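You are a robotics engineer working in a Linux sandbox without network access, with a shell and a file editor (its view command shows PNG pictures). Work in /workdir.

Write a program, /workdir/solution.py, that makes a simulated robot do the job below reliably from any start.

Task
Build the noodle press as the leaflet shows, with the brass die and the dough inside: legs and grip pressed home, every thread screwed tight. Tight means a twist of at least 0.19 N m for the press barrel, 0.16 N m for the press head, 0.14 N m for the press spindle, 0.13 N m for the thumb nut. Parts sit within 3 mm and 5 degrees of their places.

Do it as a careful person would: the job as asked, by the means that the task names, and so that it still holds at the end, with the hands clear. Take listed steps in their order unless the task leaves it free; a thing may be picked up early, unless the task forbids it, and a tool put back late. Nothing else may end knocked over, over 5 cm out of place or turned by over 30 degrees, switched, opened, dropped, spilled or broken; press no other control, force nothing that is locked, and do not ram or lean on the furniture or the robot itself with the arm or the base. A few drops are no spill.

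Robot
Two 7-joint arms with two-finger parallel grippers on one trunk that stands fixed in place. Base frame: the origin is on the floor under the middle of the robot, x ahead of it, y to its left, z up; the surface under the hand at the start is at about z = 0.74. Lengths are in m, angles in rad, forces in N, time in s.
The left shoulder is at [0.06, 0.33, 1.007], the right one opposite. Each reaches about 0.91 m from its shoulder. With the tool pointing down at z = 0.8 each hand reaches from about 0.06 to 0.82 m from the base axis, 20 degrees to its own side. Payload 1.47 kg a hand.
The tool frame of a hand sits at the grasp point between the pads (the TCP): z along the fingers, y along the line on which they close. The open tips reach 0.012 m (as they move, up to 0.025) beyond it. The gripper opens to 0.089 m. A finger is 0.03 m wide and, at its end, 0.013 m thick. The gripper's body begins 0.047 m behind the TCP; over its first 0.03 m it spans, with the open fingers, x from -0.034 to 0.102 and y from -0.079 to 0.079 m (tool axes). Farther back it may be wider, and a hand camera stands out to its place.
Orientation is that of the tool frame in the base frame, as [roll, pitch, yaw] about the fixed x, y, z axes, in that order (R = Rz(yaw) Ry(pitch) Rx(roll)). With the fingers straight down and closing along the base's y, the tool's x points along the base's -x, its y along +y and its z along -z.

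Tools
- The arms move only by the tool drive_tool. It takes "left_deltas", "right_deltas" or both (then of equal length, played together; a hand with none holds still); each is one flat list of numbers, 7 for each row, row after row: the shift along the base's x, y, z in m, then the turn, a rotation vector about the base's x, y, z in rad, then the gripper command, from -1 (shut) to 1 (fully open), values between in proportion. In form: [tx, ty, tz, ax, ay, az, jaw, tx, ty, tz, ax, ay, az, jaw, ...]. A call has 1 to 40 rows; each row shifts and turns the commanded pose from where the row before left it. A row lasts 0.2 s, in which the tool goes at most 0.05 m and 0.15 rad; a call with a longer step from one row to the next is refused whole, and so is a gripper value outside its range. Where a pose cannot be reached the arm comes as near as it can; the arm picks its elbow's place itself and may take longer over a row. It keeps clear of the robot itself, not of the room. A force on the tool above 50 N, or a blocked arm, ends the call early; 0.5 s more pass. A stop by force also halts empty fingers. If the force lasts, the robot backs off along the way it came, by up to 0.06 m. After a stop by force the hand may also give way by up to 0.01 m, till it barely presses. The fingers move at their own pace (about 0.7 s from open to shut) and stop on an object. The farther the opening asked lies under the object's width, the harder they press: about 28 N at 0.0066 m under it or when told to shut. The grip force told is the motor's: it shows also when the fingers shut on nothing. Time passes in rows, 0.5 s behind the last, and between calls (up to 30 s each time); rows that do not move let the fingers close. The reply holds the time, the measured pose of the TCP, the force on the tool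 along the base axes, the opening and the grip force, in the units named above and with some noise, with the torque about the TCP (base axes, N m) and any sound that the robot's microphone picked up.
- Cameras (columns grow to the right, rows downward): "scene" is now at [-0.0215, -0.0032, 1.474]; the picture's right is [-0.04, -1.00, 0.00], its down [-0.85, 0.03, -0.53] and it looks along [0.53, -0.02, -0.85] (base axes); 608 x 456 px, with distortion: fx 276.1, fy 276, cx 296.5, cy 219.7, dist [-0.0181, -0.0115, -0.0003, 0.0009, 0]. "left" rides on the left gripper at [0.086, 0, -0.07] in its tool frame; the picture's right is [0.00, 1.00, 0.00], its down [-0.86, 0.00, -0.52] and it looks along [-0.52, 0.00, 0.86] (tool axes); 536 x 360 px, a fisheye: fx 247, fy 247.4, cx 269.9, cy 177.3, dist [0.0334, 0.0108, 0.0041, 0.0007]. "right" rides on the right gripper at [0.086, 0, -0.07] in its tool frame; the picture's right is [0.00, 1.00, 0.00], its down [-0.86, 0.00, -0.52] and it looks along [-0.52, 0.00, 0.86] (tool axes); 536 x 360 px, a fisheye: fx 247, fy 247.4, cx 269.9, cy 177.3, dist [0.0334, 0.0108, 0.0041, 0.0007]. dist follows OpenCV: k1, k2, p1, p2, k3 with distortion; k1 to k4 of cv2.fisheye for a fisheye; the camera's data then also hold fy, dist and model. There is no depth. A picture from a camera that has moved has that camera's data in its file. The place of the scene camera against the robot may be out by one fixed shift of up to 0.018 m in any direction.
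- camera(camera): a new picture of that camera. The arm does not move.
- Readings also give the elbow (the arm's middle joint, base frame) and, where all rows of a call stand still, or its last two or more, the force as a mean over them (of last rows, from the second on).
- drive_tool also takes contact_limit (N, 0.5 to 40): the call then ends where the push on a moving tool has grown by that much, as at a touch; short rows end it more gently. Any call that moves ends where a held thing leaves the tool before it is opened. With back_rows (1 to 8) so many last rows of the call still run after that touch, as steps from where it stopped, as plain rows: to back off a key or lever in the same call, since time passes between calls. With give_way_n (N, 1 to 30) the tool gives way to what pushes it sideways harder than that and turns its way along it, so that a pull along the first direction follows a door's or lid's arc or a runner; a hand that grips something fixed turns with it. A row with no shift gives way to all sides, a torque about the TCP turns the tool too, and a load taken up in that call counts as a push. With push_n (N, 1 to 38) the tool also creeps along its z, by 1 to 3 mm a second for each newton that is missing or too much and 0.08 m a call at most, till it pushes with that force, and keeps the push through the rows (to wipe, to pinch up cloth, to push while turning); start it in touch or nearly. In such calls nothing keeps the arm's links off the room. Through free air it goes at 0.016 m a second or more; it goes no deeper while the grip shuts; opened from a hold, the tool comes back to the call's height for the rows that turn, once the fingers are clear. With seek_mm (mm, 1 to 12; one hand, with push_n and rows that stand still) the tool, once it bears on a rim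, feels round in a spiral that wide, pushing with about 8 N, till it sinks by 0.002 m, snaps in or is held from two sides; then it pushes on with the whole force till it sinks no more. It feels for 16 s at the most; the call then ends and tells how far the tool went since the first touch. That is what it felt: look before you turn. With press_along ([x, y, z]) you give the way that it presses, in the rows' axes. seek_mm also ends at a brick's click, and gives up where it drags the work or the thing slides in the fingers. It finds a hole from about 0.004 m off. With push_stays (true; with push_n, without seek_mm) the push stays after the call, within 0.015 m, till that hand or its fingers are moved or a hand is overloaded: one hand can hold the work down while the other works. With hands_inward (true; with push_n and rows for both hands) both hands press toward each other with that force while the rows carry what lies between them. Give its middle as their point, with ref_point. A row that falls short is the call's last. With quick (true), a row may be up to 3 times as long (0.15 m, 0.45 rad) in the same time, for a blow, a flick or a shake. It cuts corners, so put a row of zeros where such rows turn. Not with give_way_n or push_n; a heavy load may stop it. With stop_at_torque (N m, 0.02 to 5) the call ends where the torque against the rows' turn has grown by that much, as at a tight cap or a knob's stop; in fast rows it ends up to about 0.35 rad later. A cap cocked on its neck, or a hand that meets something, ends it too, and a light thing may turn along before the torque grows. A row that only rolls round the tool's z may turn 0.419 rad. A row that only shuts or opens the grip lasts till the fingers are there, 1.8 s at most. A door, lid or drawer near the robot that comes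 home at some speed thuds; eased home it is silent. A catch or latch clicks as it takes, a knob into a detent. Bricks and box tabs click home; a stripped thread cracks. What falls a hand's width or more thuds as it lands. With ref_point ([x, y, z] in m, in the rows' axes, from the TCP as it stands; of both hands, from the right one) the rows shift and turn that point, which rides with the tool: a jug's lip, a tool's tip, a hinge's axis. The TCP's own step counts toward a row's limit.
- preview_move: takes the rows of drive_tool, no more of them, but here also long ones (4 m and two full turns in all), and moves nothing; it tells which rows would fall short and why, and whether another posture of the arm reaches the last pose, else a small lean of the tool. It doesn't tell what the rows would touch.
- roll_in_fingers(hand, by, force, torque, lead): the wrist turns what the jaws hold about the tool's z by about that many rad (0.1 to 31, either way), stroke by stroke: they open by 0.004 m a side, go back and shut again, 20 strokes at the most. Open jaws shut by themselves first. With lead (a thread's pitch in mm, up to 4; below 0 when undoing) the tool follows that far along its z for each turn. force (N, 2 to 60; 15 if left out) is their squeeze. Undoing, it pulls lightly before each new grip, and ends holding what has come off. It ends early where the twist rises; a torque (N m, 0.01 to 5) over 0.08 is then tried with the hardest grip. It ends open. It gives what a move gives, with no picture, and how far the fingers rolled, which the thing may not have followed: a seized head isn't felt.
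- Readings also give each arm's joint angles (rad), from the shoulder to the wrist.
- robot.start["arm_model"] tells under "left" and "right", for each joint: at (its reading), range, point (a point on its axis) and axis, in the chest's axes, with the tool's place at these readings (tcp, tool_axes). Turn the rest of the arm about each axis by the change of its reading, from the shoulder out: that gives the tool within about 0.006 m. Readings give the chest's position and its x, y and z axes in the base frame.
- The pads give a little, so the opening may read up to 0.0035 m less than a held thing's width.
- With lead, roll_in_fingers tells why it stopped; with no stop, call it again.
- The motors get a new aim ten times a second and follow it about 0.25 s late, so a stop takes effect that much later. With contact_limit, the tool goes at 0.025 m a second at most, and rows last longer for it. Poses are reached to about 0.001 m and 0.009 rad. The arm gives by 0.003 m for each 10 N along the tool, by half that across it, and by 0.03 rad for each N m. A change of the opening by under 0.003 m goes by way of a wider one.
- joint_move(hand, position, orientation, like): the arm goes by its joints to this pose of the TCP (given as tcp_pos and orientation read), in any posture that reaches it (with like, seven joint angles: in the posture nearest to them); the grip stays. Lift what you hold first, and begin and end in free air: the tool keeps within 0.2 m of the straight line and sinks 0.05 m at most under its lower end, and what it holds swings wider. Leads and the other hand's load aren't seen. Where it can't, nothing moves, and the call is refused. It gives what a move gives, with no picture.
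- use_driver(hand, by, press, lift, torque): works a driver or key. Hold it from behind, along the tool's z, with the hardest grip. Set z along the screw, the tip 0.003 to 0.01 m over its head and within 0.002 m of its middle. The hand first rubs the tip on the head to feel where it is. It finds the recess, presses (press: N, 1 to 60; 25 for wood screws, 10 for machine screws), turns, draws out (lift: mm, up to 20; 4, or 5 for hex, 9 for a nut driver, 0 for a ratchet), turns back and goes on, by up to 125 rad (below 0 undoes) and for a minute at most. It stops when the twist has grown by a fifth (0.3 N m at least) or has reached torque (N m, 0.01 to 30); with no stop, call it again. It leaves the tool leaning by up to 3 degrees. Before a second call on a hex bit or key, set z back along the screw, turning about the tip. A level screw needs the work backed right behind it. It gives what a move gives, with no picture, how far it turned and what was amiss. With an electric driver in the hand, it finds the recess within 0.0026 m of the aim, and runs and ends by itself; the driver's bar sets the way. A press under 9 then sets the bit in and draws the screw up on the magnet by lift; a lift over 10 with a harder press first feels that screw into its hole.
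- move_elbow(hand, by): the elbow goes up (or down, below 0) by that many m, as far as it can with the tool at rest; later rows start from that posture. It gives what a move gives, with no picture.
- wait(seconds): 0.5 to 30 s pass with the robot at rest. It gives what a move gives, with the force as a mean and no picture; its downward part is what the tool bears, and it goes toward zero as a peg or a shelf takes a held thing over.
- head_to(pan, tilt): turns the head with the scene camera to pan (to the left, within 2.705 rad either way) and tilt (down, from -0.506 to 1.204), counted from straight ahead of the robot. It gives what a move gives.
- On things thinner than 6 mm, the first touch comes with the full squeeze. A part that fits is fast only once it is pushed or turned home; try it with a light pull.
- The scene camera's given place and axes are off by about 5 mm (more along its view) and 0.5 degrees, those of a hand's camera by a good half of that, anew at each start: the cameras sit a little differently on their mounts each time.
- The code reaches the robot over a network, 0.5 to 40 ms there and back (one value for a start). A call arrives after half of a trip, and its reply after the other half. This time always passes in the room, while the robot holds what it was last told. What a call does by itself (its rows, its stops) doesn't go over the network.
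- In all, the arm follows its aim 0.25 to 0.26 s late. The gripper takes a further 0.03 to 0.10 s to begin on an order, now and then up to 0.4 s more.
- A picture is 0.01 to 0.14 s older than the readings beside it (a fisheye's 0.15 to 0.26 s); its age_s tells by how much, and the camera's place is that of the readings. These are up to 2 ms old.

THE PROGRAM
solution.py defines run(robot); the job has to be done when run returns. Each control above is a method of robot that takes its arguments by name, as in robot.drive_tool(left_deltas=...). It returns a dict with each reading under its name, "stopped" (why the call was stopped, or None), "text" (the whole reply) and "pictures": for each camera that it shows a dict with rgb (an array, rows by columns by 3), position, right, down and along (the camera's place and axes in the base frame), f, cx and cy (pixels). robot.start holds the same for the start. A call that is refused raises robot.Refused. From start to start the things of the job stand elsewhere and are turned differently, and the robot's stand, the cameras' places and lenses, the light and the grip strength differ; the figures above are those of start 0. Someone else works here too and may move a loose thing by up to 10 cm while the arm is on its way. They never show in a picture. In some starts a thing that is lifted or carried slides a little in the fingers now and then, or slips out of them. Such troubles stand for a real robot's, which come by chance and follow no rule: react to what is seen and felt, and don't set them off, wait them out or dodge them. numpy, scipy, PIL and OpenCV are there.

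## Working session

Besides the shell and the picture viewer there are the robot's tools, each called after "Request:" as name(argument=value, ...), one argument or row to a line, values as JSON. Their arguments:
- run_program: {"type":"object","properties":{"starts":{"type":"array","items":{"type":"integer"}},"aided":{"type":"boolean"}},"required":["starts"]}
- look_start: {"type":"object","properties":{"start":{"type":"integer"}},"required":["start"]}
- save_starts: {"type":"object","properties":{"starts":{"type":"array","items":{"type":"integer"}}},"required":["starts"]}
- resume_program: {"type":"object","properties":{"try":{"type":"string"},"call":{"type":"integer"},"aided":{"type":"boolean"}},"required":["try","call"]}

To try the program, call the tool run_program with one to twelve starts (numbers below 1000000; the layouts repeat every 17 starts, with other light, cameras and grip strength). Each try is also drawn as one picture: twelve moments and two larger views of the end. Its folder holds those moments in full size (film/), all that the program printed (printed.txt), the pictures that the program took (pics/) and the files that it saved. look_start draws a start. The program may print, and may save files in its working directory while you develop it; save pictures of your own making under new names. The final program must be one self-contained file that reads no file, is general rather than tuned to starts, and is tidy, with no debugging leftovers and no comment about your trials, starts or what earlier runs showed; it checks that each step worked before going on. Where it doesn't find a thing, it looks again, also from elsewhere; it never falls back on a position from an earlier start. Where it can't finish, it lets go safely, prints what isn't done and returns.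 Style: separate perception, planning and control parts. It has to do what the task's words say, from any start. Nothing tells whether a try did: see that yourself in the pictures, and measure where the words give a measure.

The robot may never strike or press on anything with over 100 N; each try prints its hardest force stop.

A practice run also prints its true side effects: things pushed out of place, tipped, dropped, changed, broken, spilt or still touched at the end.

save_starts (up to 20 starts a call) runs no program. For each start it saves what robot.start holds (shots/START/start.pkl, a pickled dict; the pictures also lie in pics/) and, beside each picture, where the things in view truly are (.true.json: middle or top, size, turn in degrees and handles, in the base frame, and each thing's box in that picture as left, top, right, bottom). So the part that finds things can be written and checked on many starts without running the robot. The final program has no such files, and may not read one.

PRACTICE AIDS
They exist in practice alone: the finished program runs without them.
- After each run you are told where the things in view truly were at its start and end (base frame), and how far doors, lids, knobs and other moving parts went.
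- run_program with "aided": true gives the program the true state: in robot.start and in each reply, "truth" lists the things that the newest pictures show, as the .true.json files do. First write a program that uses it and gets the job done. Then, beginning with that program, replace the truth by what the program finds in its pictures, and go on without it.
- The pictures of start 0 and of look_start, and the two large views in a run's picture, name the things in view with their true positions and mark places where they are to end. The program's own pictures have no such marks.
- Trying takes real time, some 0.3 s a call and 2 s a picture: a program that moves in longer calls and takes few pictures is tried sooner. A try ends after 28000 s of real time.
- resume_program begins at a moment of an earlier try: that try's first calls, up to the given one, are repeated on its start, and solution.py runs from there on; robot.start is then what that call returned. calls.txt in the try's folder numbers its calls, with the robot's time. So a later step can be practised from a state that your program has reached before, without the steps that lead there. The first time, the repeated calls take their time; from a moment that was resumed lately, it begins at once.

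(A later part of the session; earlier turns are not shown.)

Request:
run_program(
  starts=[211,212,213,214,215,216,217,218,219,220,221,225],
)

```text
start 211: the program ran to its end; ended at 1066 s after 336 calls; force stops 0; side effects: none; picture: runs/034_start211/film.png
truly, at the start (base frame, m): press base middle [0.348, 0.007, 0.763], turned -179.0 degrees; noodle dish middle [0.34, 0.392, 0.763], turned -73.0 degrees; three-armed collar middle [0.378, 0.219, 0.758], turned 147.0 degrees; brass die middle [0.521, -0.372, 0.759], turned -66.0 degrees; rice dough middle [0.294, -0.255, 0.77], turned 87.0 degrees; piston middle [0.486, -0.175, 0.764], turned -77.0 degrees; crank middle [0.312, -0.152, 0.764], turned 94.0 degrees; press leg middle [0.53, 0.4, 0.81], turned -90.0 degrees; press leg middle [0.53, 0.33, 0.81], turned -90.0 degrees; press leg middle [0.53, 0.26, 0.81], turned -90.0 degrees; press barrel middle [0.551, -0.017, 0.787], turned 152.0 degrees; press head middle [0.294, -0.399, 0.767], turned -135.0 degrees; press spindle middle [0.594, 0.082, 0.786], turned 178.0 degrees; thumb nut middle [0.434, -0.3, 0.758], turned 42.0 degrees; wooden grip middle [0.492, -0.433, 0.757], turned 97.0 degrees; wooden block middle [0.53, 0.295, 0.765], turned -90.0 degrees
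truly, at the end (base frame, m): press base middle [0.348, 0.007, 0.763], turned -179.0 degrees; noodle dish middle [0.348, 0.006, 0.773], turned -147.0 degrees; three-armed collar middle [0.332, 0.016, 0.845], turned 60.0 degrees; crank middle [0.321, 0.019, 1.003], turned 155.0 degrees; press leg middle [0.349, -0.065, 0.807], turned -164.0 degrees; press leg middle [0.285, 0.042, 0.807], turned 166.0 degrees; press leg middle [0.41, 0.044, 0.807], turned -89.0 degrees; press barrel middle [0.348, 0.007, 0.882], turned 18.0 degrees; press head middle [0.348, 0.007, 0.927], turned -64.0 degrees; press spindle middle [0.348, 0.007, 0.963], turned 157.0 degrees; thumb nut middle [0.348, 0.007, 1.007], turned 61.0 degrees; wooden grip middle [0.291, 0.033, 1.016], turned -122.0 degrees; orange t-shirt middle [0.338, 0.612, 0.778]; wooden block middle [0.53, 0.295, 0.765], turned -90.0 degrees; steel die middle [0.375, -0.135, 0.759], turned -90.0 degrees; blue plastic basin middle [0.445, 0.607, 0.765], turned -90.0 degrees
The noodle press is built.

start 212: the program ran to its end; ended at 1483 s after 498 calls; force stops 0; side effects: none; picture: runs/034_start212/film.png
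truly, at the start (base frame, m): press base middle [0.48, 0.07, 0.763], turned -90.0 degrees; noodle dish middle [0.381, 0.455, 0.763], turned -89.0 degrees; three-armed collar middle [0.475, 0.283, 0.758], turned -70.0 degrees; brass die middle [0.656, -0.077, 0.759], turned -98.0 degrees; rice dough middle [0.653, -0.342, 0.77], turned 96.0 degrees; piston middle [0.585, -0.098, 0.764], turned -19.0 degrees; crank middle [0.321, -0.216, 0.76], turned -111.0 degrees; press leg middle [0.63, 0.45, 0.81], turned -90.0 degrees; press leg middle [0.63, 0.38, 0.81], turned -90.0 degrees; press leg middle [0.63, 0.31, 0.81], turned -90.0 degrees; press barrel middle [0.384, -0.112, 0.787], turned 69.0 degrees; press head middle [0.498, -0.196, 0.767], turned -93.0 degrees; press spindle middle [0.669, 0.023, 0.796], turned 47.0 degrees; thumb nut middle [0.446, -0.38, 0.748], turned -16.0 degrees; wooden grip middle [0.626, -0.201, 0.766], turned 130.0 degrees; green board middle [0.51, 0.07, 0.745], turned -90.0 degrees
truly, at the end (base frame, m): press base middle [0.48, 0.07, 0.763], turned -90.0 degrees; noodle dish middle [0.479, 0.071, 0.773], turned 165.0 degrees; three-armed collar middle [0.498, 0.07, 0.845], turned -90.0 degrees; crank middle [0.462, 0.046, 1.003], turned -128.0 degrees; press leg middle [0.444, 0.008, 0.807], turned -150.0 degrees; press leg middle [0.552, 0.07, 0.807], turned -164.0 degrees; press leg middle [0.444, 0.132, 0.807], turned -120.0 degrees; press barrel middle [0.48, 0.07, 0.882], turned 82.0 degrees; press head middle [0.48, 0.07, 0.927], turned -69.0 degrees; press spindle middle [0.48, 0.07, 0.963], turned 54.0 degrees; thumb nut middle [0.48, 0.07, 1.007], turned 86.0 degrees; wooden grip middle [0.443, 0.02, 1.016], turned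 153.0 degrees
Fitting the spindle: the spindle slipped out of the fingers.
Fitting the spindle: the fingers do not get round the spindle.
Fitting the spindle: the fingers do not get round the spindle.
Fitting the spindle: the fingers do not get round the spindle.
The noodle press is built.

start 213: the program ran to its end; ended at 1113 s after 351 calls; force stops 0; side effects: none; picture: runs/034_start213/film.png
truly, at the start (base frame, m): press base middle [0.53, 0.12, 0.763], turned -90.0 degrees; noodle dish middle [0.48, 0.47, 0.763], turned -90.0 degrees; three-armed collar middle [0.551, 0.308, 0.758], turned 12.0 degrees; brass die middle [0.674, -0.092, 0.759], turned -121.0 degrees; rice dough middle [0.734, -0.332, 0.76], turned 96.0 degrees; piston middle [0.429, -0.198, 0.764], turned 71.0 degrees; crank middle [0.37, -0.106, 0.76], turned -111.0 degrees; press leg middle [0.68, 0.5, 0.81], turned -90.0 degrees; press leg middle [0.68, 0.43, 0.81], turned -90.0 degrees; press leg middle [0.68, 0.36, 0.81], turned -90.0 degrees; press barrel middle [0.701, 0.148, 0.787], turned 50.0 degrees; press head middle [0.515, -0.308, 0.767], turned -69.0 degrees; press spindle middle [0.63, 0.519, 0.796], turned -164.0 degrees; thumb nut middle [0.586, -0.252, 0.758], turned -53.0 degrees; wooden grip middle [0.411, -0.015, 0.766], turned 128.0 degrees; steel die middle [0.525, -0.035, 0.759], turned -90.0 degrees
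truly, at the end (base frame, m): press base middle [0.53, 0.12, 0.763], turned -90.0 degrees; noodle dish middle [0.53, 0.119, 0.773], turned 163.0 degrees; three-armed collar middle [0.521, 0.136, 0.845], turned 29.0 degrees; crank middle [0.513, 0.096, 1.003], turned -126.0 degrees; press leg middle [0.494, 0.058, 0.807], turned -135.0 degrees; press leg middle [0.602, 0.12, 0.807], turned -150.0 degrees; press leg middle [0.494, 0.182, 0.807], turned -105.0 degrees; press barrel middle [0.53, 0.12, 0.882], turned 35.0 degrees; press head middle [0.53, 0.12, 0.927], turned -33.0 degrees; press spindle middle [0.53, 0.12, 0.963], turned 145.0 degrees; thumb nut middle [0.53, 0.12, 1.007], turned -37.0 degrees; wooden grip middle [0.494, 0.07, 1.016], turned 141.0 degrees
The noodle press is built.

start 214: the program ran to its end; ended at 1154 s after 381 calls; force stops 0; side effects: none; picture: runs/034_start214/film.png
truly, at the start (base frame, m): press base middle [0.469, 0.025, 0.763], turned 177.0 degrees; noodle dish middle [0.338, 0.372, 0.763], turned 89.0 degrees; three-armed collar middle [0.398, 0.21, 0.758], turned -90.0 degrees; brass die middle [0.326, -0.109, 0.759], turned 156.0 degrees; rice dough middle [0.495, -0.181, 0.77], turned -116.0 degrees; piston middle [0.594, -0.421, 0.761], turned -169.0 degrees; crank middle [0.604, 0.021, 0.764], turned -93.0 degrees; press leg middle [0.58, 0.4, 0.81], turned -90.0 degrees; press leg middle [0.58, 0.33, 0.81], turned -90.0 degrees; press leg middle [0.58, 0.26, 0.81], turned -90.0 degrees; press barrel middle [0.578, -0.127, 0.787], turned -85.0 degrees; press head middle [0.576, -0.234, 0.767], turned -112.0 degrees; press spindle middle [0.652, 0.168, 0.786], turned -46.0 degrees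; thumb nut middle [0.262, -0.052, 0.748], turned -80.0 degrees; wooden grip middle [0.294, -0.323, 0.767], turned -59.0 degrees; wooden block middle [0.58, 0.295, 0.765], turned -90.0 degrees
truly, at the end (base frame, m): press base middle [0.469, 0.025, 0.763], turned 177.0 degrees; noodle dish middle [0.469, 0.024, 0.773], turned 8.0 degrees; three-armed collar middle [0.485, 0.034, 0.845], turned -64.0 degrees; crank middle [0.441, 0.031, 1.003], turned 168.0 degrees; press leg middle [0.465, -0.047, 0.807], turned -153.0 degrees; press leg middle [0.409, 0.065, 0.807], turned -168.0 degrees; press leg middle [0.533, 0.058, 0.807], turned -78.0 degrees; press barrel middle [0.469, 0.025, 0.882], turned -59.0 degrees; press head middle [0.469, 0.025, 0.927], turned -87.0 degrees; press spindle middle [0.469, 0.025, 0.963], turned -101.0 degrees; thumb nut middle [0.469, 0.025, 1.007], turned -72.0 degrees; wooden grip middle [0.409, 0.038, 1.016], turned -11.0 degrees; orange t-shirt middle [0.389, 0.612, 0.778]; wooden block middle [0.58, 0.295, 0.765], turned -90.0 degrees; steel die middle [0.425, -0.135, 0.759], turned -90.0 degrees
Fitting the spindle: the spindle slipped out of the fingers.
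The noodle press is built.

start 215: the program ran to its end; ended at 1165 s after 375 calls; force stops 0; side effects: none; picture: runs/034_start215/film.png
truly, at the start (base frame, m): press base middle [0.351, -0.036, 0.763], turned 84.0 degrees; noodle dish middle [0.345, 0.322, 0.763], turned 36.0 degrees; three-armed collar middle [0.366, 0.156, 0.758], turned 9.0 degrees; brass die middle [0.335, -0.442, 0.759], turned 1.0 degrees; rice dough middle [0.344, -0.342, 0.77], turned 4.0 degrees; piston middle [0.479, -0.396, 0.764], turned -147.0 degrees; crank middle [0.295, -0.263, 0.764], turned 7.0 degrees; press leg middle [0.58, 0.35, 0.81], turned -90.0 degrees; press leg middle [0.58, 0.28, 0.81], turned -90.0 degrees; press leg middle [0.58, 0.21, 0.81], turned -90.0 degrees; press barrel middle [0.516, -0.178, 0.787], turned 71.0 degrees; press head middle [0.573, -0.399, 0.767], turned 140.0 degrees; press spindle middle [0.617, 0.128, 0.796], turned 20.0 degrees; thumb nut middle [0.276, -0.185, 0.752], turned 42.0 degrees; wooden grip middle [0.498, -0.296, 0.766], turned 78.0 degrees; steel die middle [0.425, -0.185, 0.759], turned -90.0 degrees
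truly, at the end (base frame, m): press base middle [0.351, -0.036, 0.763], turned 83.0 degrees; noodle dish middle [0.351, -0.037, 0.773], turned -16.0 degrees; three-armed collar middle [0.362, -0.022, 0.845], turned -37.0 degrees; crank middle [0.324, -0.025, 1.003], turned 158.0 degrees; press leg middle [0.394, 0.022, 0.807], turned -172.0 degrees; press leg middle [0.38, -0.102, 0.807], turned -142.0 degrees; press leg middle [0.279, -0.028, 0.807], turned -97.0 degrees; press barrel middle [0.351, -0.036, 0.882], turned 94.0 degrees; press head middle [0.351, -0.036, 0.927], turned -157.0 degrees; press spindle middle [0.351, -0.036, 0.963], turned -21.0 degrees; thumb nut middle [0.351, -0.036, 1.007], turned 60.0 degrees; wooden grip middle [0.294, -0.013, 1.016], turned 132.0 degrees; orange t-shirt middle [0.388, 0.562, 0.778]; steel die middle [0.425, -0.185, 0.759], turned -90.0 degrees; blue plastic basin middle [0.495, 0.557, 0.765], turned -90.0 degrees
Fitting the brass die: the brass die slipped out of the fingers.
The noodle press is built.

start 216: the program ran to its end; ended at 1050 s after 336 calls; force stops 0; side effects: none; picture: runs/034_start216/film.png
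truly, at the start (base frame, m): press base middle [0.476, 0.016, 0.763], turned -90.0 degrees; noodle dish middle [0.439, 0.386, 0.763], turned 101.0 degrees; three-armed collar middle [0.436, 0.216, 0.758], turned -100.0 degrees; brass die middle [0.365, -0.262, 0.759], turned 124.0 degrees; rice dough middle [0.517, -0.411, 0.77], turned 116.0 degrees; piston middle [0.545, -0.246, 0.764], turned 107.0 degrees; crank middle [0.403, -0.135, 0.764], turned -99.0 degrees; press leg middle [0.623, 0.398, 0.81], turned -90.0 degrees; press leg middle [0.623, 0.328, 0.81], turned -90.0 degrees; press leg middle [0.624, 0.258, 0.81], turned -90.0 degrees; press barrel middle [0.57, -0.159, 0.787], turned -123.0 degrees; press head middle [0.594, -0.333, 0.767], turned -12.0 degrees; press spindle middle [0.71, 0.299, 0.786], turned 48.0 degrees; thumb nut middle [0.322, -0.14, 0.752], turned 113.0 degrees; wooden grip middle [0.444, -0.389, 0.766], turned -145.0 degrees; steel die middle [0.472, -0.139, 0.759], turned -90.0 degrees
truly, at the end (base frame, m): press base middle [0.476, 0.016, 0.763], turned -90.0 degrees; noodle dish middle [0.474, 0.016, 0.773], turned 12.0 degrees; three-armed collar middle [0.494, 0.016, 0.845], turned -90.0 degrees; crank middle [0.447, 0.01, 1.003], turned -169.0 degrees; press leg middle [0.548, 0.017, 0.807], turned -165.0 degrees; press leg middle [0.44, -0.046, 0.807], turned -130.0 degrees; press leg middle [0.439, 0.079, 0.807], turned -75.0 degrees; press barrel middle [0.476, 0.016, 0.882], turned -97.0 degrees; press head middle [0.476, 0.016, 0.927], turned 28.0 degrees; press spindle middle [0.476, 0.016, 0.963], turned 13.0 degrees; thumb nut middle [0.476, 0.016, 1.007], turned 140.0 degrees; wooden grip middle [0.415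, 0.004, 1.016], turned -103.0 degrees; orange t-shirt middle [0.439, 0.612, 0.778]
Fitting the barrel: the barrel slipped out of the fingers.
The noodle press is built.

start 217: the program ran to its end; ended at 442 s after 219 calls; force stops 0; side effects: press barrel on the floor; picture: runs/034_start217/film.png
truly, at the start (base frame, m): press base middle [0.48, -0.03, 0.763], turned -90.0 degrees; noodle dish middle [0.498, 0.336, 0.763], turned 178.0 degrees; three-armed collar middle [0.41, 0.178, 0.758], turned 28.0 degrees; brass die middle [0.41, -0.264, 0.759], turned 92.0 degrees; rice dough middle [0.648, -0.288, 0.77], turned 165.0 degrees; piston middle [0.657, -0.444, 0.764], turned 37.0 degrees; crank middle [0.646, -0.187, 0.764], turned 110.0 degrees; press leg middle [0.63, 0.35, 0.81], turned -90.0 degrees; press leg middle [0.63, 0.28, 0.81], turned -90.0 degrees; press leg middle [0.63, 0.21, 0.81], turned -90.0 degrees; press barrel middle [0.519, -0.481, 0.784], turned -111.0 degrees; press head middle [0.556, -0.202, 0.767], turned -94.0 degrees; press spindle middle [0.699, 0.259, 0.786], turned 176.0 degrees; thumb nut middle [0.467, -0.355, 0.758], turned -169.0 degrees; wooden grip middle [0.319, -0.251, 0.751], turned -92.0 degrees; steel die middle [0.475, -0.185, 0.759], turned -90.0 degrees
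truly, at the end (base frame, m): press base middle [0.48, -0.03, 0.763], turned -90.0 degrees; noodle dish middle [0.479, -0.03, 0.773], turned 87.0 degrees; three-armed collar middle [0.471, -0.014, 0.845], turned 30.0 degrees; brass die middle [0.479, -0.029, 0.853], turned 167.0 degrees; rice dough middle [0.648, -0.288, 0.77], turned 165.0 degrees; piston middle [0.657, -0.444, 0.764], turned 37.0 degrees; crank middle [0.646, -0.187, 0.764], turned 110.0 degrees; press leg middle [0.552, -0.03, 0.807], turned -165.0 degrees; press leg middle [0.444, -0.092, 0.807], turned -135.0 degrees; press leg middle [0.444, 0.033, 0.807], turned -90.0 degrees; press barrel middle [0.114, -0.373, 0.037], turned -140.0 degrees; press head middle [0.556, -0.202, 0.767], turned -94.0 degrees; press spindle middle [0.699, 0.259, 0.786], turned 176.0 degrees; thumb nut middle [0.467, -0.355, 0.758], turned -169.0 degrees; wooden grip middle [0.319, -0.251, 0.751], turned -92.0 degrees; orange t-shirt middle [0.438, 0.562, 0.778]
Fitting the barrel: the barrel slipped out of the fingers.
Stopped: the barrel is not to be seen. Not in place: barrel, dough, piston, head, spindle, crank, thumb nut, grip.

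start 218: the program ran to its end; ended at 1144 s after 374 calls; force stops 0; side effects: none; picture: runs/034_start218/film.png
truly, at the start (base frame, m): press base middle [0.361, 0.113, 0.763], turned -92.0 degrees; noodle dish middle [0.422, 0.484, 0.763], turned 30.0 degrees; three-armed collar middle [0.398, 0.31, 0.758], turned -90.0 degrees; brass die middle [0.608, 0.099, 0.759], turned 133.0 degrees; rice dough middle [0.357, -0.058, 0.77], turned -23.0 degrees; piston middle [0.461, -0.222, 0.764], turned -63.0 degrees; crank middle [0.292, -0.24, 0.764], turned 139.0 degrees; press leg middle [0.58, 0.5, 0.81], turned -90.0 degrees; press leg middle [0.58, 0.43, 0.81], turned -90.0 degrees; press leg middle [0.58, 0.36, 0.81], turned -90.0 degrees; press barrel middle [0.39, -0.325, 0.785], turned 169.0 degrees; press head middle [0.481, -0.323, 0.765], turned -84.0 degrees; press spindle middle [0.664, 0.229, 0.786], turned -17.0 degrees; thumb nut middle [0.596, 0.015, 0.758], turned 133.0 degrees; wooden grip middle [0.491, -0.073, 0.766], turned -168.0 degrees; wooden block middle [0.58, 0.395, 0.765], turned -90.0 degrees
truly, at the end (base frame, m): press base middle [0.361, 0.113, 0.763], turned -92.0 degrees; noodle dish middle [0.362, 0.113, 0.773], turned 27.0 degrees; three-armed collar middle [0.38, 0.112, 0.845], turned -92.0 degrees; crank middle [0.337, 0.129, 1.003], turned 148.0 degrees; press leg middle [0.323, 0.052, 0.807], turned 144.0 degrees; press leg middle [0.328, 0.177, 0.807], turned -138.0 degrees; press leg middle [0.433, 0.11, 0.807], turned -167.0 degrees; press barrel middle [0.362, 0.113, 0.882], turned -103.0 degrees; press head middle [0.362, 0.113, 0.927], turned -29.0 degrees; press spindle middle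 [0.362, 0.113, 0.963], turned -31.0 degrees; thumb nut middle [0.362, 0.113, 1.007], turned 103.0 degrees; wooden grip middle [0.309, 0.146, 1.016], turned -153.0 degrees; wooden block middle [0.58, 0.395, 0.765], turned -90.0 degrees
Fitting the leg: the leg slipped out of the fingers.
Fitting the head: the head slipped out of the fingers.
The noodle press is built.

start 219: the program ran to its end; ended at 1091 s after 346 calls; force stops 0; side effects: none; picture: runs/034_start219/film.png
truly, at the start (base frame, m): press base middle [0.38, 0.07, 0.763], turned -90.0 degrees; noodle dish middle [0.363, 0.441, 0.763], turned -5.0 degrees; three-armed collar middle [0.348, 0.26, 0.758], turned -90.0 degrees; brass die middle [0.224, 0.011, 0.756], turned -114.0 degrees; rice dough middle [0.485, -0.345, 0.77], turned -44.0 degrees; piston middle [0.405, -0.155, 0.764], turned -32.0 degrees; crank middle [0.239, -0.107, 0.764], turned 52.0 degrees; press leg middle [0.53, 0.45, 0.81], turned -90.0 degrees; press leg middle [0.53, 0.38, 0.81], turned -90.0 degrees; press leg middle [0.53, 0.31, 0.81], turned -90.0 degrees; press barrel middle [0.397, -0.375, 0.785], turned -116.0 degrees; press head middle [0.549, -0.227, 0.767], turned 16.0 degrees; press spindle middle [0.27, 0.377, 0.796], turned 124.0 degrees; thumb nut middle [0.474, -0.196, 0.758], turned -48.0 degrees; wooden grip middle [0.29, -0.377, 0.757], turned 63.0 degrees; wooden block middle [0.53, 0.345, 0.765], turned -90.0 degrees
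truly, at the end (base frame, m): press base middle [0.38, 0.07, 0.763], turned -90.0 degrees; noodle dish middle [0.38, 0.069, 0.773], turned -112.0 degrees; three-armed collar middle [0.398, 0.07, 0.845], turned -91.0 degrees; crank middle [0.353, 0.082, 1.003], turned 156.0 degrees; press leg middle [0.344, 0.008, 0.807], turned -150.0 degrees; press leg middle [0.344, 0.133, 0.807], turned -165.0 degrees; press leg middle [0.452, 0.07, 0.807], turned -75.0 degrees; press barrel middle [0.38, 0.07, 0.882], turned -41.0 degrees; press head middle [0.38, 0.07, 0.927], turned 51.0 degrees; press spindle middle [0.38, 0.07, 0.963], turned 67.0 degrees; thumb nut middle [0.38, 0.07, 1.007], turned -32.0 degrees; wooden grip middle [0.324, 0.095, 1.016], turned 112.0 degrees; wooden block middle [0.53, 0.345, 0.765], turned -90.0 degrees; orange t-shirt middle [0.338, 0.662, 0.778]
Fitting the collar: the collar slipped out of the fingers.
The noodle press is built.

start 220: the program ran to its end; ended at 1019 s after 312 calls; force stops 0; side effects: none; picture: runs/034_start220/film.png
truly, at the start (base frame, m): press base middle [0.48, 0.07, 0.763], turned -90.0 degrees; noodle dish middle [0.484, 0.424, 0.763], turned -36.0 degrees; three-armed collar middle [0.423, 0.244, 0.758], turned -177.0 degrees; brass die middle [0.524, -0.341, 0.759], turned 33.0 degrees; rice dough middle [0.383, -0.347, 0.77], turned 54.0 degrees; piston middle [0.477, -0.222, 0.764], turned -86.0 degrees; crank middle [0.651, 0.057, 0.764], turned -35.0 degrees; press leg middle [0.63, 0.45, 0.81], turned -90.0 degrees; press leg middle [0.63, 0.38, 0.81], turned -90.0 degrees; press leg middle [0.63, 0.31, 0.81], turned -90.0 degrees; press barrel middle [0.566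, -0.111, 0.787], turned 59.0 degrees; press head middle [0.604, -0.211, 0.767], turned -82.0 degrees; press spindle middle [0.66, 0.184, 0.796], turned -95.0 degrees; thumb nut middle [0.65, -0.025, 0.758], turned -28.0 degrees; wooden grip middle [0.384, -0.193, 0.766], turned -47.0 degrees; steel die middle [0.475, -0.085, 0.759], turned -90.0 degrees
truly, at the end (base frame, m): press base middle [0.48, 0.07, 0.763], turned -90.0 degrees; noodle dish middle [0.48, 0.07, 0.773], turned -144.0 degrees; three-armed collar middle [0.471, 0.055, 0.845], turned 149.0 degrees; crank middle [0.453, 0.08, 1.003], turned 159.0 degrees; press leg middle [0.444, 0.008, 0.807], turned -150.0 degrees; press leg middle [0.444, 0.133, 0.807], turned -165.0 degrees; press leg middle [0.552, 0.07, 0.807], turned -75.0 degrees; press barrel middle [0.48, 0.07, 0.882], turned 73.0 degrees; press head middle [0.48, 0.07, 0.927], turned -59.0 degrees; press spindle middle [0.48, 0.07, 0.963], turned -110.0 degrees; thumb nut middle [0.48, 0.07, 1.007], turned -90.0 degrees; wooden grip middle [0.423, 0.092, 1.016], turned -25.0 degrees
The noodle press is built.

start 221: the program ran to its end; ended at 1086 s after 338 calls; force stops 0; side effects: none; picture: runs/034_start221/film.png
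truly, at the start (base frame, m): press base middle [0.43, -0.03, 0.763], turned -90.0 degrees; noodle dish middle [0.312, 0.286, 0.763], turned -1.0 degrees; three-armed collar middle [0.463, 0.157, 0.758], turned 94.0 degrees; brass die middle [0.591, -0.306, 0.759], turned -38.0 degrees; rice dough middle [0.495, -0.4, 0.77], turned -112.0 degrees; piston middle [0.375, -0.45, 0.764], turned -5.0 degrees; crank middle [0.279, -0.14, 0.763], turned 146.0 degrees; press leg middle [0.58, 0.35, 0.81], turned -90.0 degrees; press leg middle [0.58, 0.28, 0.81], turned -90.0 degrees; press leg middle [0.58, 0.21, 0.81], turned -90.0 degrees; press barrel middle [0.344, -0.327, 0.787], turned -111.0 degrees; press head middle [0.589, -0.43, 0.767], turned -44.0 degrees; press spindle middle [0.302, 0.076, 0.796], turned 145.0 degrees; thumb nut middle [0.508, -0.228, 0.758], turned -71.0 degrees; wooden grip middle [0.269, -0.346, 0.757], turned 94.0 degrees; green board middle [0.46, -0.03, 0.745], turned -90.0 degrees
truly, at the end (base frame, m): press base middle [0.43, -0.03, 0.763], turned -90.0 degrees; noodle dish middle [0.43, -0.031, 0.773], turned -92.0 degrees; three-armed collar middle [0.421, -0.014, 0.845], turned 29.0 degrees; crank middle [0.406, -0.013, 1.003], turned 143.0 degrees; press leg middle [0.394, -0.092, 0.807], turned -136.0 degrees; press leg middle [0.394, 0.033, 0.807], turned -90.0 degrees; press leg middle [0.502, -0.03, 0.807], turned -90.0 degrees; press barrel middle [0.43, -0.03, 0.882], turned -66.0 degrees; press head middle [0.43, -0.03, 0.927], turned 6.0 degrees; press spindle middle [0.43, -0.03, 0.963], turned 144.0 degrees; thumb nut middle [0.43, -0.03, 1.007], turned -72.0 degrees; wooden grip middle [0.38, 0.007, 1.016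], turned -150.0 degrees; orange t-shirt middle [0.388, 0.562, 0.778]; steel die middle [0.425, -0.185, 0.759], turned -90.0 degrees; blue plastic basin middle [0.495, 0.557, 0.765], turned -90.0 degrees
The noodle press is built.

start 225: the program ran to its end; ended at 1097 s after 346 calls; force stops 0; side effects: none; picture: runs/034_start225/film.png
truly, at the start (base frame, m): press base middle [0.48, 0.02, 0.763], turned -90.0 degrees; noodle dish middle [0.389, 0.368, 0.763], turned -78.0 degrees; three-armed collar middle [0.448, 0.21, 0.758], turned -90.0 degrees; brass die middle [0.651, -0.248, 0.759], turned -127.0 degrees; rice dough middle [0.365, -0.406, 0.77], turned -106.0 degrees; piston middle [0.324, -0.343, 0.761], turned 173.0 degrees; crank middle [0.348, -0.021, 0.764], turned 103.0 degrees; press leg middle [0.63, 0.4, 0.81], turned -90.0 degrees; press leg middle [0.63, 0.33, 0.81], turned -90.0 degrees; press leg middle [0.63, 0.26, 0.81], turned -90.0 degrees; press barrel middle [0.318, -0.215, 0.784], turned -4.0 degrees; press head middle [0.546, -0.35, 0.767], turned -180.0 degrees; press spindle middle [0.313, 0.276, 0.786], turned -168.0 degrees; thumb nut middle [0.604, -0.438, 0.748], turned -168.0 degrees; wooden grip middle [0.456, -0.396, 0.766], turned -77.0 degrees; green board middle [0.51, 0.02, 0.745], turned -90.0 degrees
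truly, at the end (base frame, m): press base middle [0.48, 0.02, 0.763], turned -90.0 degrees; noodle dish middle [0.48, 0.02, 0.773], turned -169.0 degrees; three-armed collar middle [0.498, 0.02, 0.845], turned -91.0 degrees; crank middle [0.452, 0.029, 1.003], turned 161.0 degrees; press leg middle [0.444, -0.042, 0.807], turned -135.0 degrees; press leg middle [0.444, 0.082, 0.807], turned -75.0 degrees; press leg middle [0.552, 0.02, 0.807], turned -75.0 degrees; press barrel middle [0.48, 0.02, 0.882], turned -4.0 degrees; press head middle [0.48, 0.02, 0.927], turned -140.0 degrees; press spindle middle [0.48, 0.02, 0.963], turned 163.0 degrees; thumb nut middle [0.48, 0.02, 1.007], turned -62.0 degrees; wooden grip middle [0.421, 0.039, 1.016], turned -21.0 degrees; orange t-shirt middle [0.439, 0.612, 0.778]
The noodle press is built.
```

View /workdir/runs/034_start217/film.png

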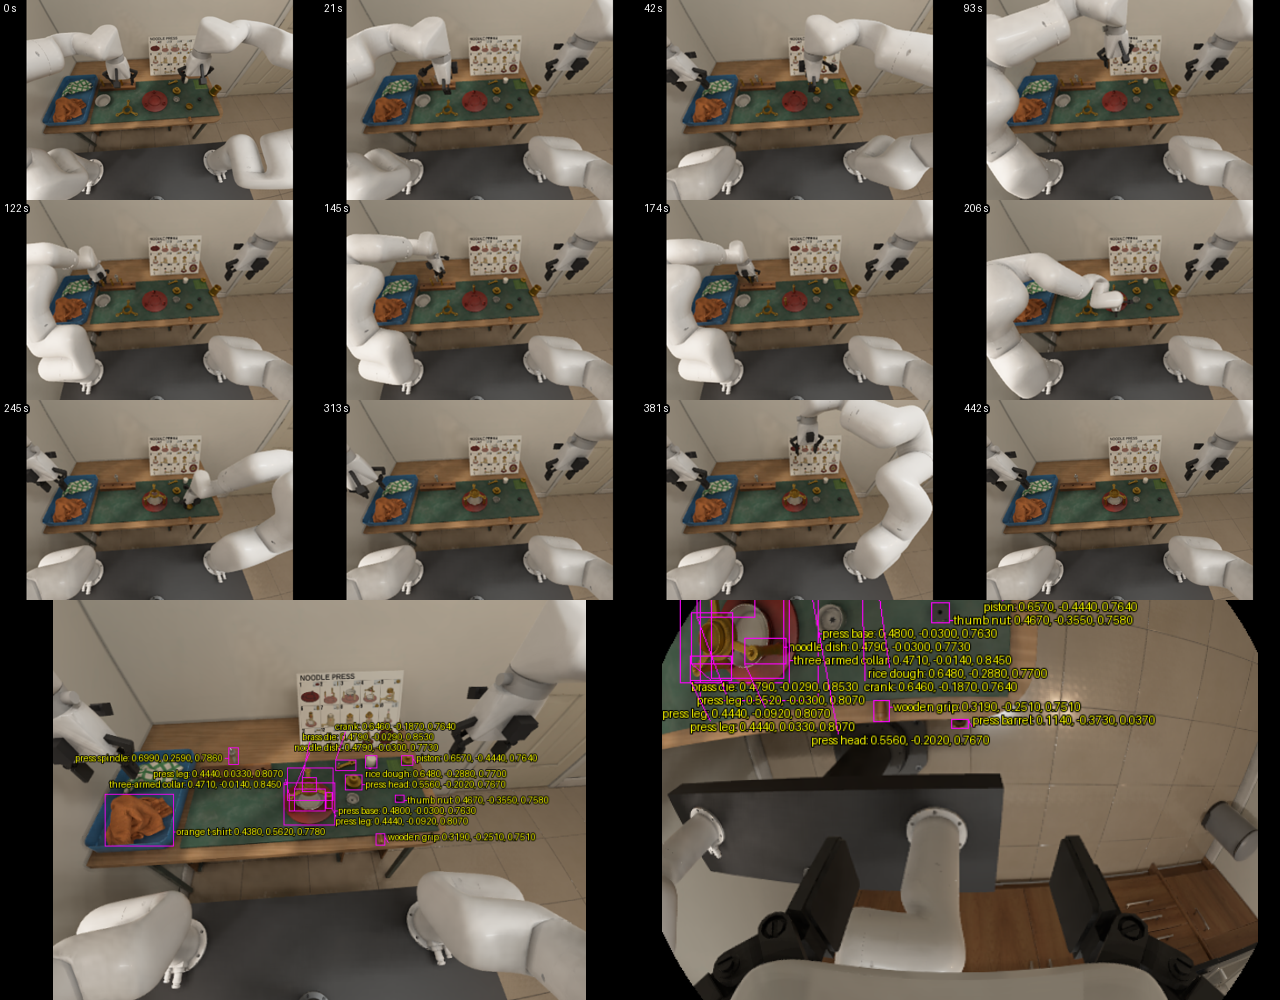

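```bash
cd /workdir && sed -n 105,150p runs/034_start217/calls.txt && ls runs/034_start217/pics | grep png | tr '\n' ' ' && cat src/40_plan.py
```

```text
105 216.1 s drive_tool
106 216.1 s camera
107 217.2 s drive_tool
108 218.9 s drive_tool
109 220.3 s drive_tool
110 221.4 s drive_tool
111 224.7 s drive_tool
112 224.8 s camera
113 226.0 s drive_tool
114 229.0 s drive_tool
115 230.1 s drive_tool
116 231.2 s drive_tool
117 231.3 s camera
118 234.9 s drive_tool
119 236.7 s joint_move
120 238.7 s joint_move
121 242.1 s drive_tool
122 242.2 s camera
123 243.1 s drive_tool
124 244.8 s drive_tool
125 246.5 s drive_tool
126 247.6 s drive_tool
127 252.4 s drive_tool
128 252.4 s camera
129 253.7 s drive_tool
130 256.2 s drive_tool
131 257.3 s drive_tool
132 258.4 s drive_tool
133 258.4 s camera
134 260.1 s drive_tool
135 264.1 s joint_move
136 265.6 s drive_tool
137 265.6 s camera
138 268.8 s joint_move
139 268.8 s camera
140 272.0 s joint_move
141 272.0 s camera
142 277.5 s drive_tool
143 280.5 s joint_move
144 281.6 s drive_tool
145 281.6 s camera
146 282.6 s drive_tool
147 285.5 s drive_tool
148 287.1 s drive_tool
149 288.2 s drive_tool
150 291.0 s drive_tool
000_left.png 000_right.png 000_scene.png 004_left.png 006_left.png 009_left.png 011_left.png 014_left.png 016_left.png 020_right.png 022_right.png 025_right.png 027_right.png 030_right.png 032_right.png 036_right.png 039_right.png 041_right.png 048_left.png 051_left.png 053_left.png 058_left.png 066_left.png 072_left.png 076_left.png 084_left.png 089_left.png 094_left.png 101_left.png 107_left.png 111_left.png 118_left.png 124_left.png 128_left.png 135_left.png 141_left.png 146_right.png 153_right.png 159_right.png 163_right.png 165_right.png 167_right.png 172_right.png 181_right.png 183_right.png 185_right.png 191_left.png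 193_left.png 195_left.png 197_left.png 200_left.png 202_left.png 207_right.png 209_right.png 212_right.png 214_right.png 216_right.png 218_right.png 224_left.png 226_left.png 228_left.png 230_left.png 232_left.png 235_left.png 240_right.png 242_right.png 244_right.png 246_right.png 249_right.png 251_right.png # ======================================================================================
# PLANNING
# ======================================================================================

DOWN = np.diag([-1.0, 1.0, -1.0])      # fingers down, closing along y, the camera on the robot's side


def pointing_down(yaw):
    """The tool's orientation with the fingers down and the camera looking toward that bearing."""
    return yaw_turn(yaw) @ DOWN


class Kinematics:
    """An arm's joints. Postures are sought with the elbow up, in line with the hand, so it stays off the walls."""

    def __init__(self, start, hand):
        model = start["arm_model"][hand]
        self.zero, self.limits = np.array(model["at"]), np.array(model["range"])
        self.points, self.axes = np.array(model["point"]), unit(model["axis"])
        self.tool = Pose(model["tcp"], Rotation.from_matrix(np.array(model["tool_axes"]).T).as_matrix())
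        self.chest = Pose(start["chest position"], np.array(start["chest axes"]).T)
        self.shoulder = self.chest.apply(self.points[0])

    def forward(self, angles):
        """The tool's pose, and each joint's place and axis."""
        R, p = self.chest.R, self.chest.p
        points, axes = np.empty((7, 3)), np.empty((7, 3))
        for i in range(7):
            points[i], axes[i] = R @ self.points[i] + p, R @ self.axes[i]
            R = R @ turn(self.axes[i] * (angles[i] - self.zero[i]))
            p = points[i] - R @ self.points[i]
        return Pose(p, R) @ self.tool, points, axes

    def _first_guess(self, pose):
        wrist = pose.apply([0, 0, -0.2]) - self.shoulder
        bearing = math.atan2(wrist[1], wrist[0]) * np.sign(self.axes[0][2])
        stretch = np.clip((np.hypot(*wrist[:2]) - 0.25) / 0.45, 0, 1)
        angles = np.array([bearing, 1.3 * stretch - 0.4, 0, 2.7 - 1.6 * stretch, 0, 0.8 + 0.4 * stretch, 0])
        tool, _, axes = self.forward(angles)
        angles[6] = rotvec(swing(pose.axis, tool.axis) @ pose.R @ tool.R.T) @ axes[6]
        return angles

    def solve(self, pose, near=None):
        """The joint angles for a pose, or None where it is out of easy reach.

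        With near, the posture follows on from that one, so the wrist does not unwind on the way.
        """
        angles = self._first_guess(pose) if near is None else np.array(near, float)
        free = [0, 1, 3, 4, 5, 6]
        for _ in range(40):
            tool, points, axes = self.forward(angles)
            error = np.r_[pose.p - tool.p, 0.3 * cv2.Rodrigues(pose.R @ tool.R.T)[0].ravel()]
            if np.abs(error).max() < 2e-4:
                break
            jacobian = np.r_[np.cross(axes, tool.p - points).T, 0.3 * axes.T][:, free]
            step = jacobian.T @ np.linalg.solve(jacobian @ jacobian.T + 2e-4 * np.eye(6), error)
            angles[free] += step / max(1, np.abs(step).max() / 0.5)
        else:
            return None
        if near is None:
            angles[6] = wrap(angles[6])
        margins = np.array([0.1, 0.1, 0.1, 0.01, 0.1, 0.1, 0.12])
        within = (angles > self.limits[:, 0] + margins).all() and (angles < self.limits[:, 1] - margins).all()
        return angles if within and angles[3] > 0.75 else None


@functools.lru_cache(64)
def hand_boxes(opening):
    """Boxes round the whole hand with its camera, in the tool frame."""
    return finger_boxes(opening) + [(np.array([0.03, -0.025, -0.14]), np.array([0.104, 0.025, -0.048])),
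                                    (np.array([-0.05, -0.05, -0.29]), np.array([0.05, 0.05, -0.16]))]


def box_distance(points, low, high):
    return np.linalg.norm(np.maximum(np.maximum(low - points, points - high), 0), axis=1)


class Space:
    """The free room that one arm has among the things, the other arm and the walls."""

    LINK_RADIUS = 0.065
    MAST_ROOM, SHOULDER_ROOM = 0.135, 0.22      # round the head's mast and the other arm's shoulder

    def __init__(self, world, arm, other, other_angles, without):
        self.world, self.kinematics = world, arm.kinematics
        tool, joints, _ = other.kinematics.forward(other_angles)
        self.other_hand = tool.p
        self.posts = [(np.zeros(2), self.MAST_ROOM), (joints[0, :2], self.SHOULDER_ROOM)]
        chain = [joints[0] - 0.25 * UP, joints[1], joints[3], joints[5], joints[6], tool.apply([0.03, 0, -0.05])]
        spine = np.vstack([np.linspace(a, b, 10) for a, b in zip(chain, chain[1:])])
        shell = (spine[:, None] + 0.075 * np.vstack([np.eye(3), -np.eye(3)])).reshape(-1, 3)
        corners = world.board.pose.apply(box_corners(BOARD.low, BOARD.high - 1.5 * MM * UP)[[4, 5, 7, 6, 4]])
        rim = np.vstack([np.linspace(a, b, 200) for a, b in zip(corners, corners[1:])])
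        self.cloud = np.vstack([world.clutter, shell, rim] +
                               [body.points() for body in world.bodies if body is not without])
        self.tree = cKDTree(self.cloud)
        self._nearby = {}

    def nearby(self, point):
        """The points of the things that a hand with its middle at about this point may come close to."""
        cell = tuple(np.round(point / 0.04))
        if cell not in self._nearby:
            self._nearby[cell] = self.cloud[np.linalg.norm(self.cloud - 0.04 * np.array(cell), axis=1) < 0.26]
        return self._nearby[cell]

    def height(self, points):
        """The least height of these points over the board or the table."""
        return (points[:, 2] - TABLE - BOARD.height * self.world.on_board(points, -0.003)).min()

    def hand_height(self, tool, opening):
        return self.height(tool.apply(np.vstack([box_corners(*box) for box in hand_boxes(opening)])))

    def hand_gap(self, tool, opening, cloud=None):
        """The hand's distance from the things, told up to 0.05 m."""
        local = tool.local(self.nearby(tool.apply([0.02, 0, -0.13])) if cloud is None else cloud)
        local = local[((local > [-0.1, -0.13, -0.34]) & (local < [0.155, 0.13, 0.075])).all(1)]
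        return min(box_distance(local, *box).min(initial=0.05) for box in hand_boxes(opening))

    def spine(self, angles):
        """Points along the forearm and the wrist."""
        _, joints, _ = self.kinematics.forward(angles)
        return np.vstack([np.linspace(joints[3], joints[5], 8), np.linspace(joints[5], joints[6], 3)])

    def arm_gap(self, angles):
        """The distance of forearm and wrist from the things and from the walls beside and behind the table."""
        spine = self.spine(angles)
        walls = (np.array([0.42, 0.66]) - self.world.board.pose.local(spine)[:, :2]).min()
        return min(self.tree.query(spine, distance_upper_bound=0.2)[0].min(), walls) - self.LINK_RADIUS

    def trunk_gap(self, angles):
        """How far forearm and wrist stay outside the room that the robot keeps free round itself."""
        spine = self.spine(angles)[:, :2]
        return min(np.linalg.norm(spine - place, axis=1).min() - radius for place, radius in self.posts)

    def gap(self, tool, angles, opening, load=None):
        """The least distance of arm, hand and load (points in the tool frame) from anything."""
        gap = min(self.hand_gap(tool, opening), self.hand_height(tool, opening), self.arm_gap(angles))
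        if load is None:
            return gap
        points = tool.apply(load)
        return min(gap, self.height(points), self.tree.query(points, distance_upper_bound=0.05)[0].min())
```

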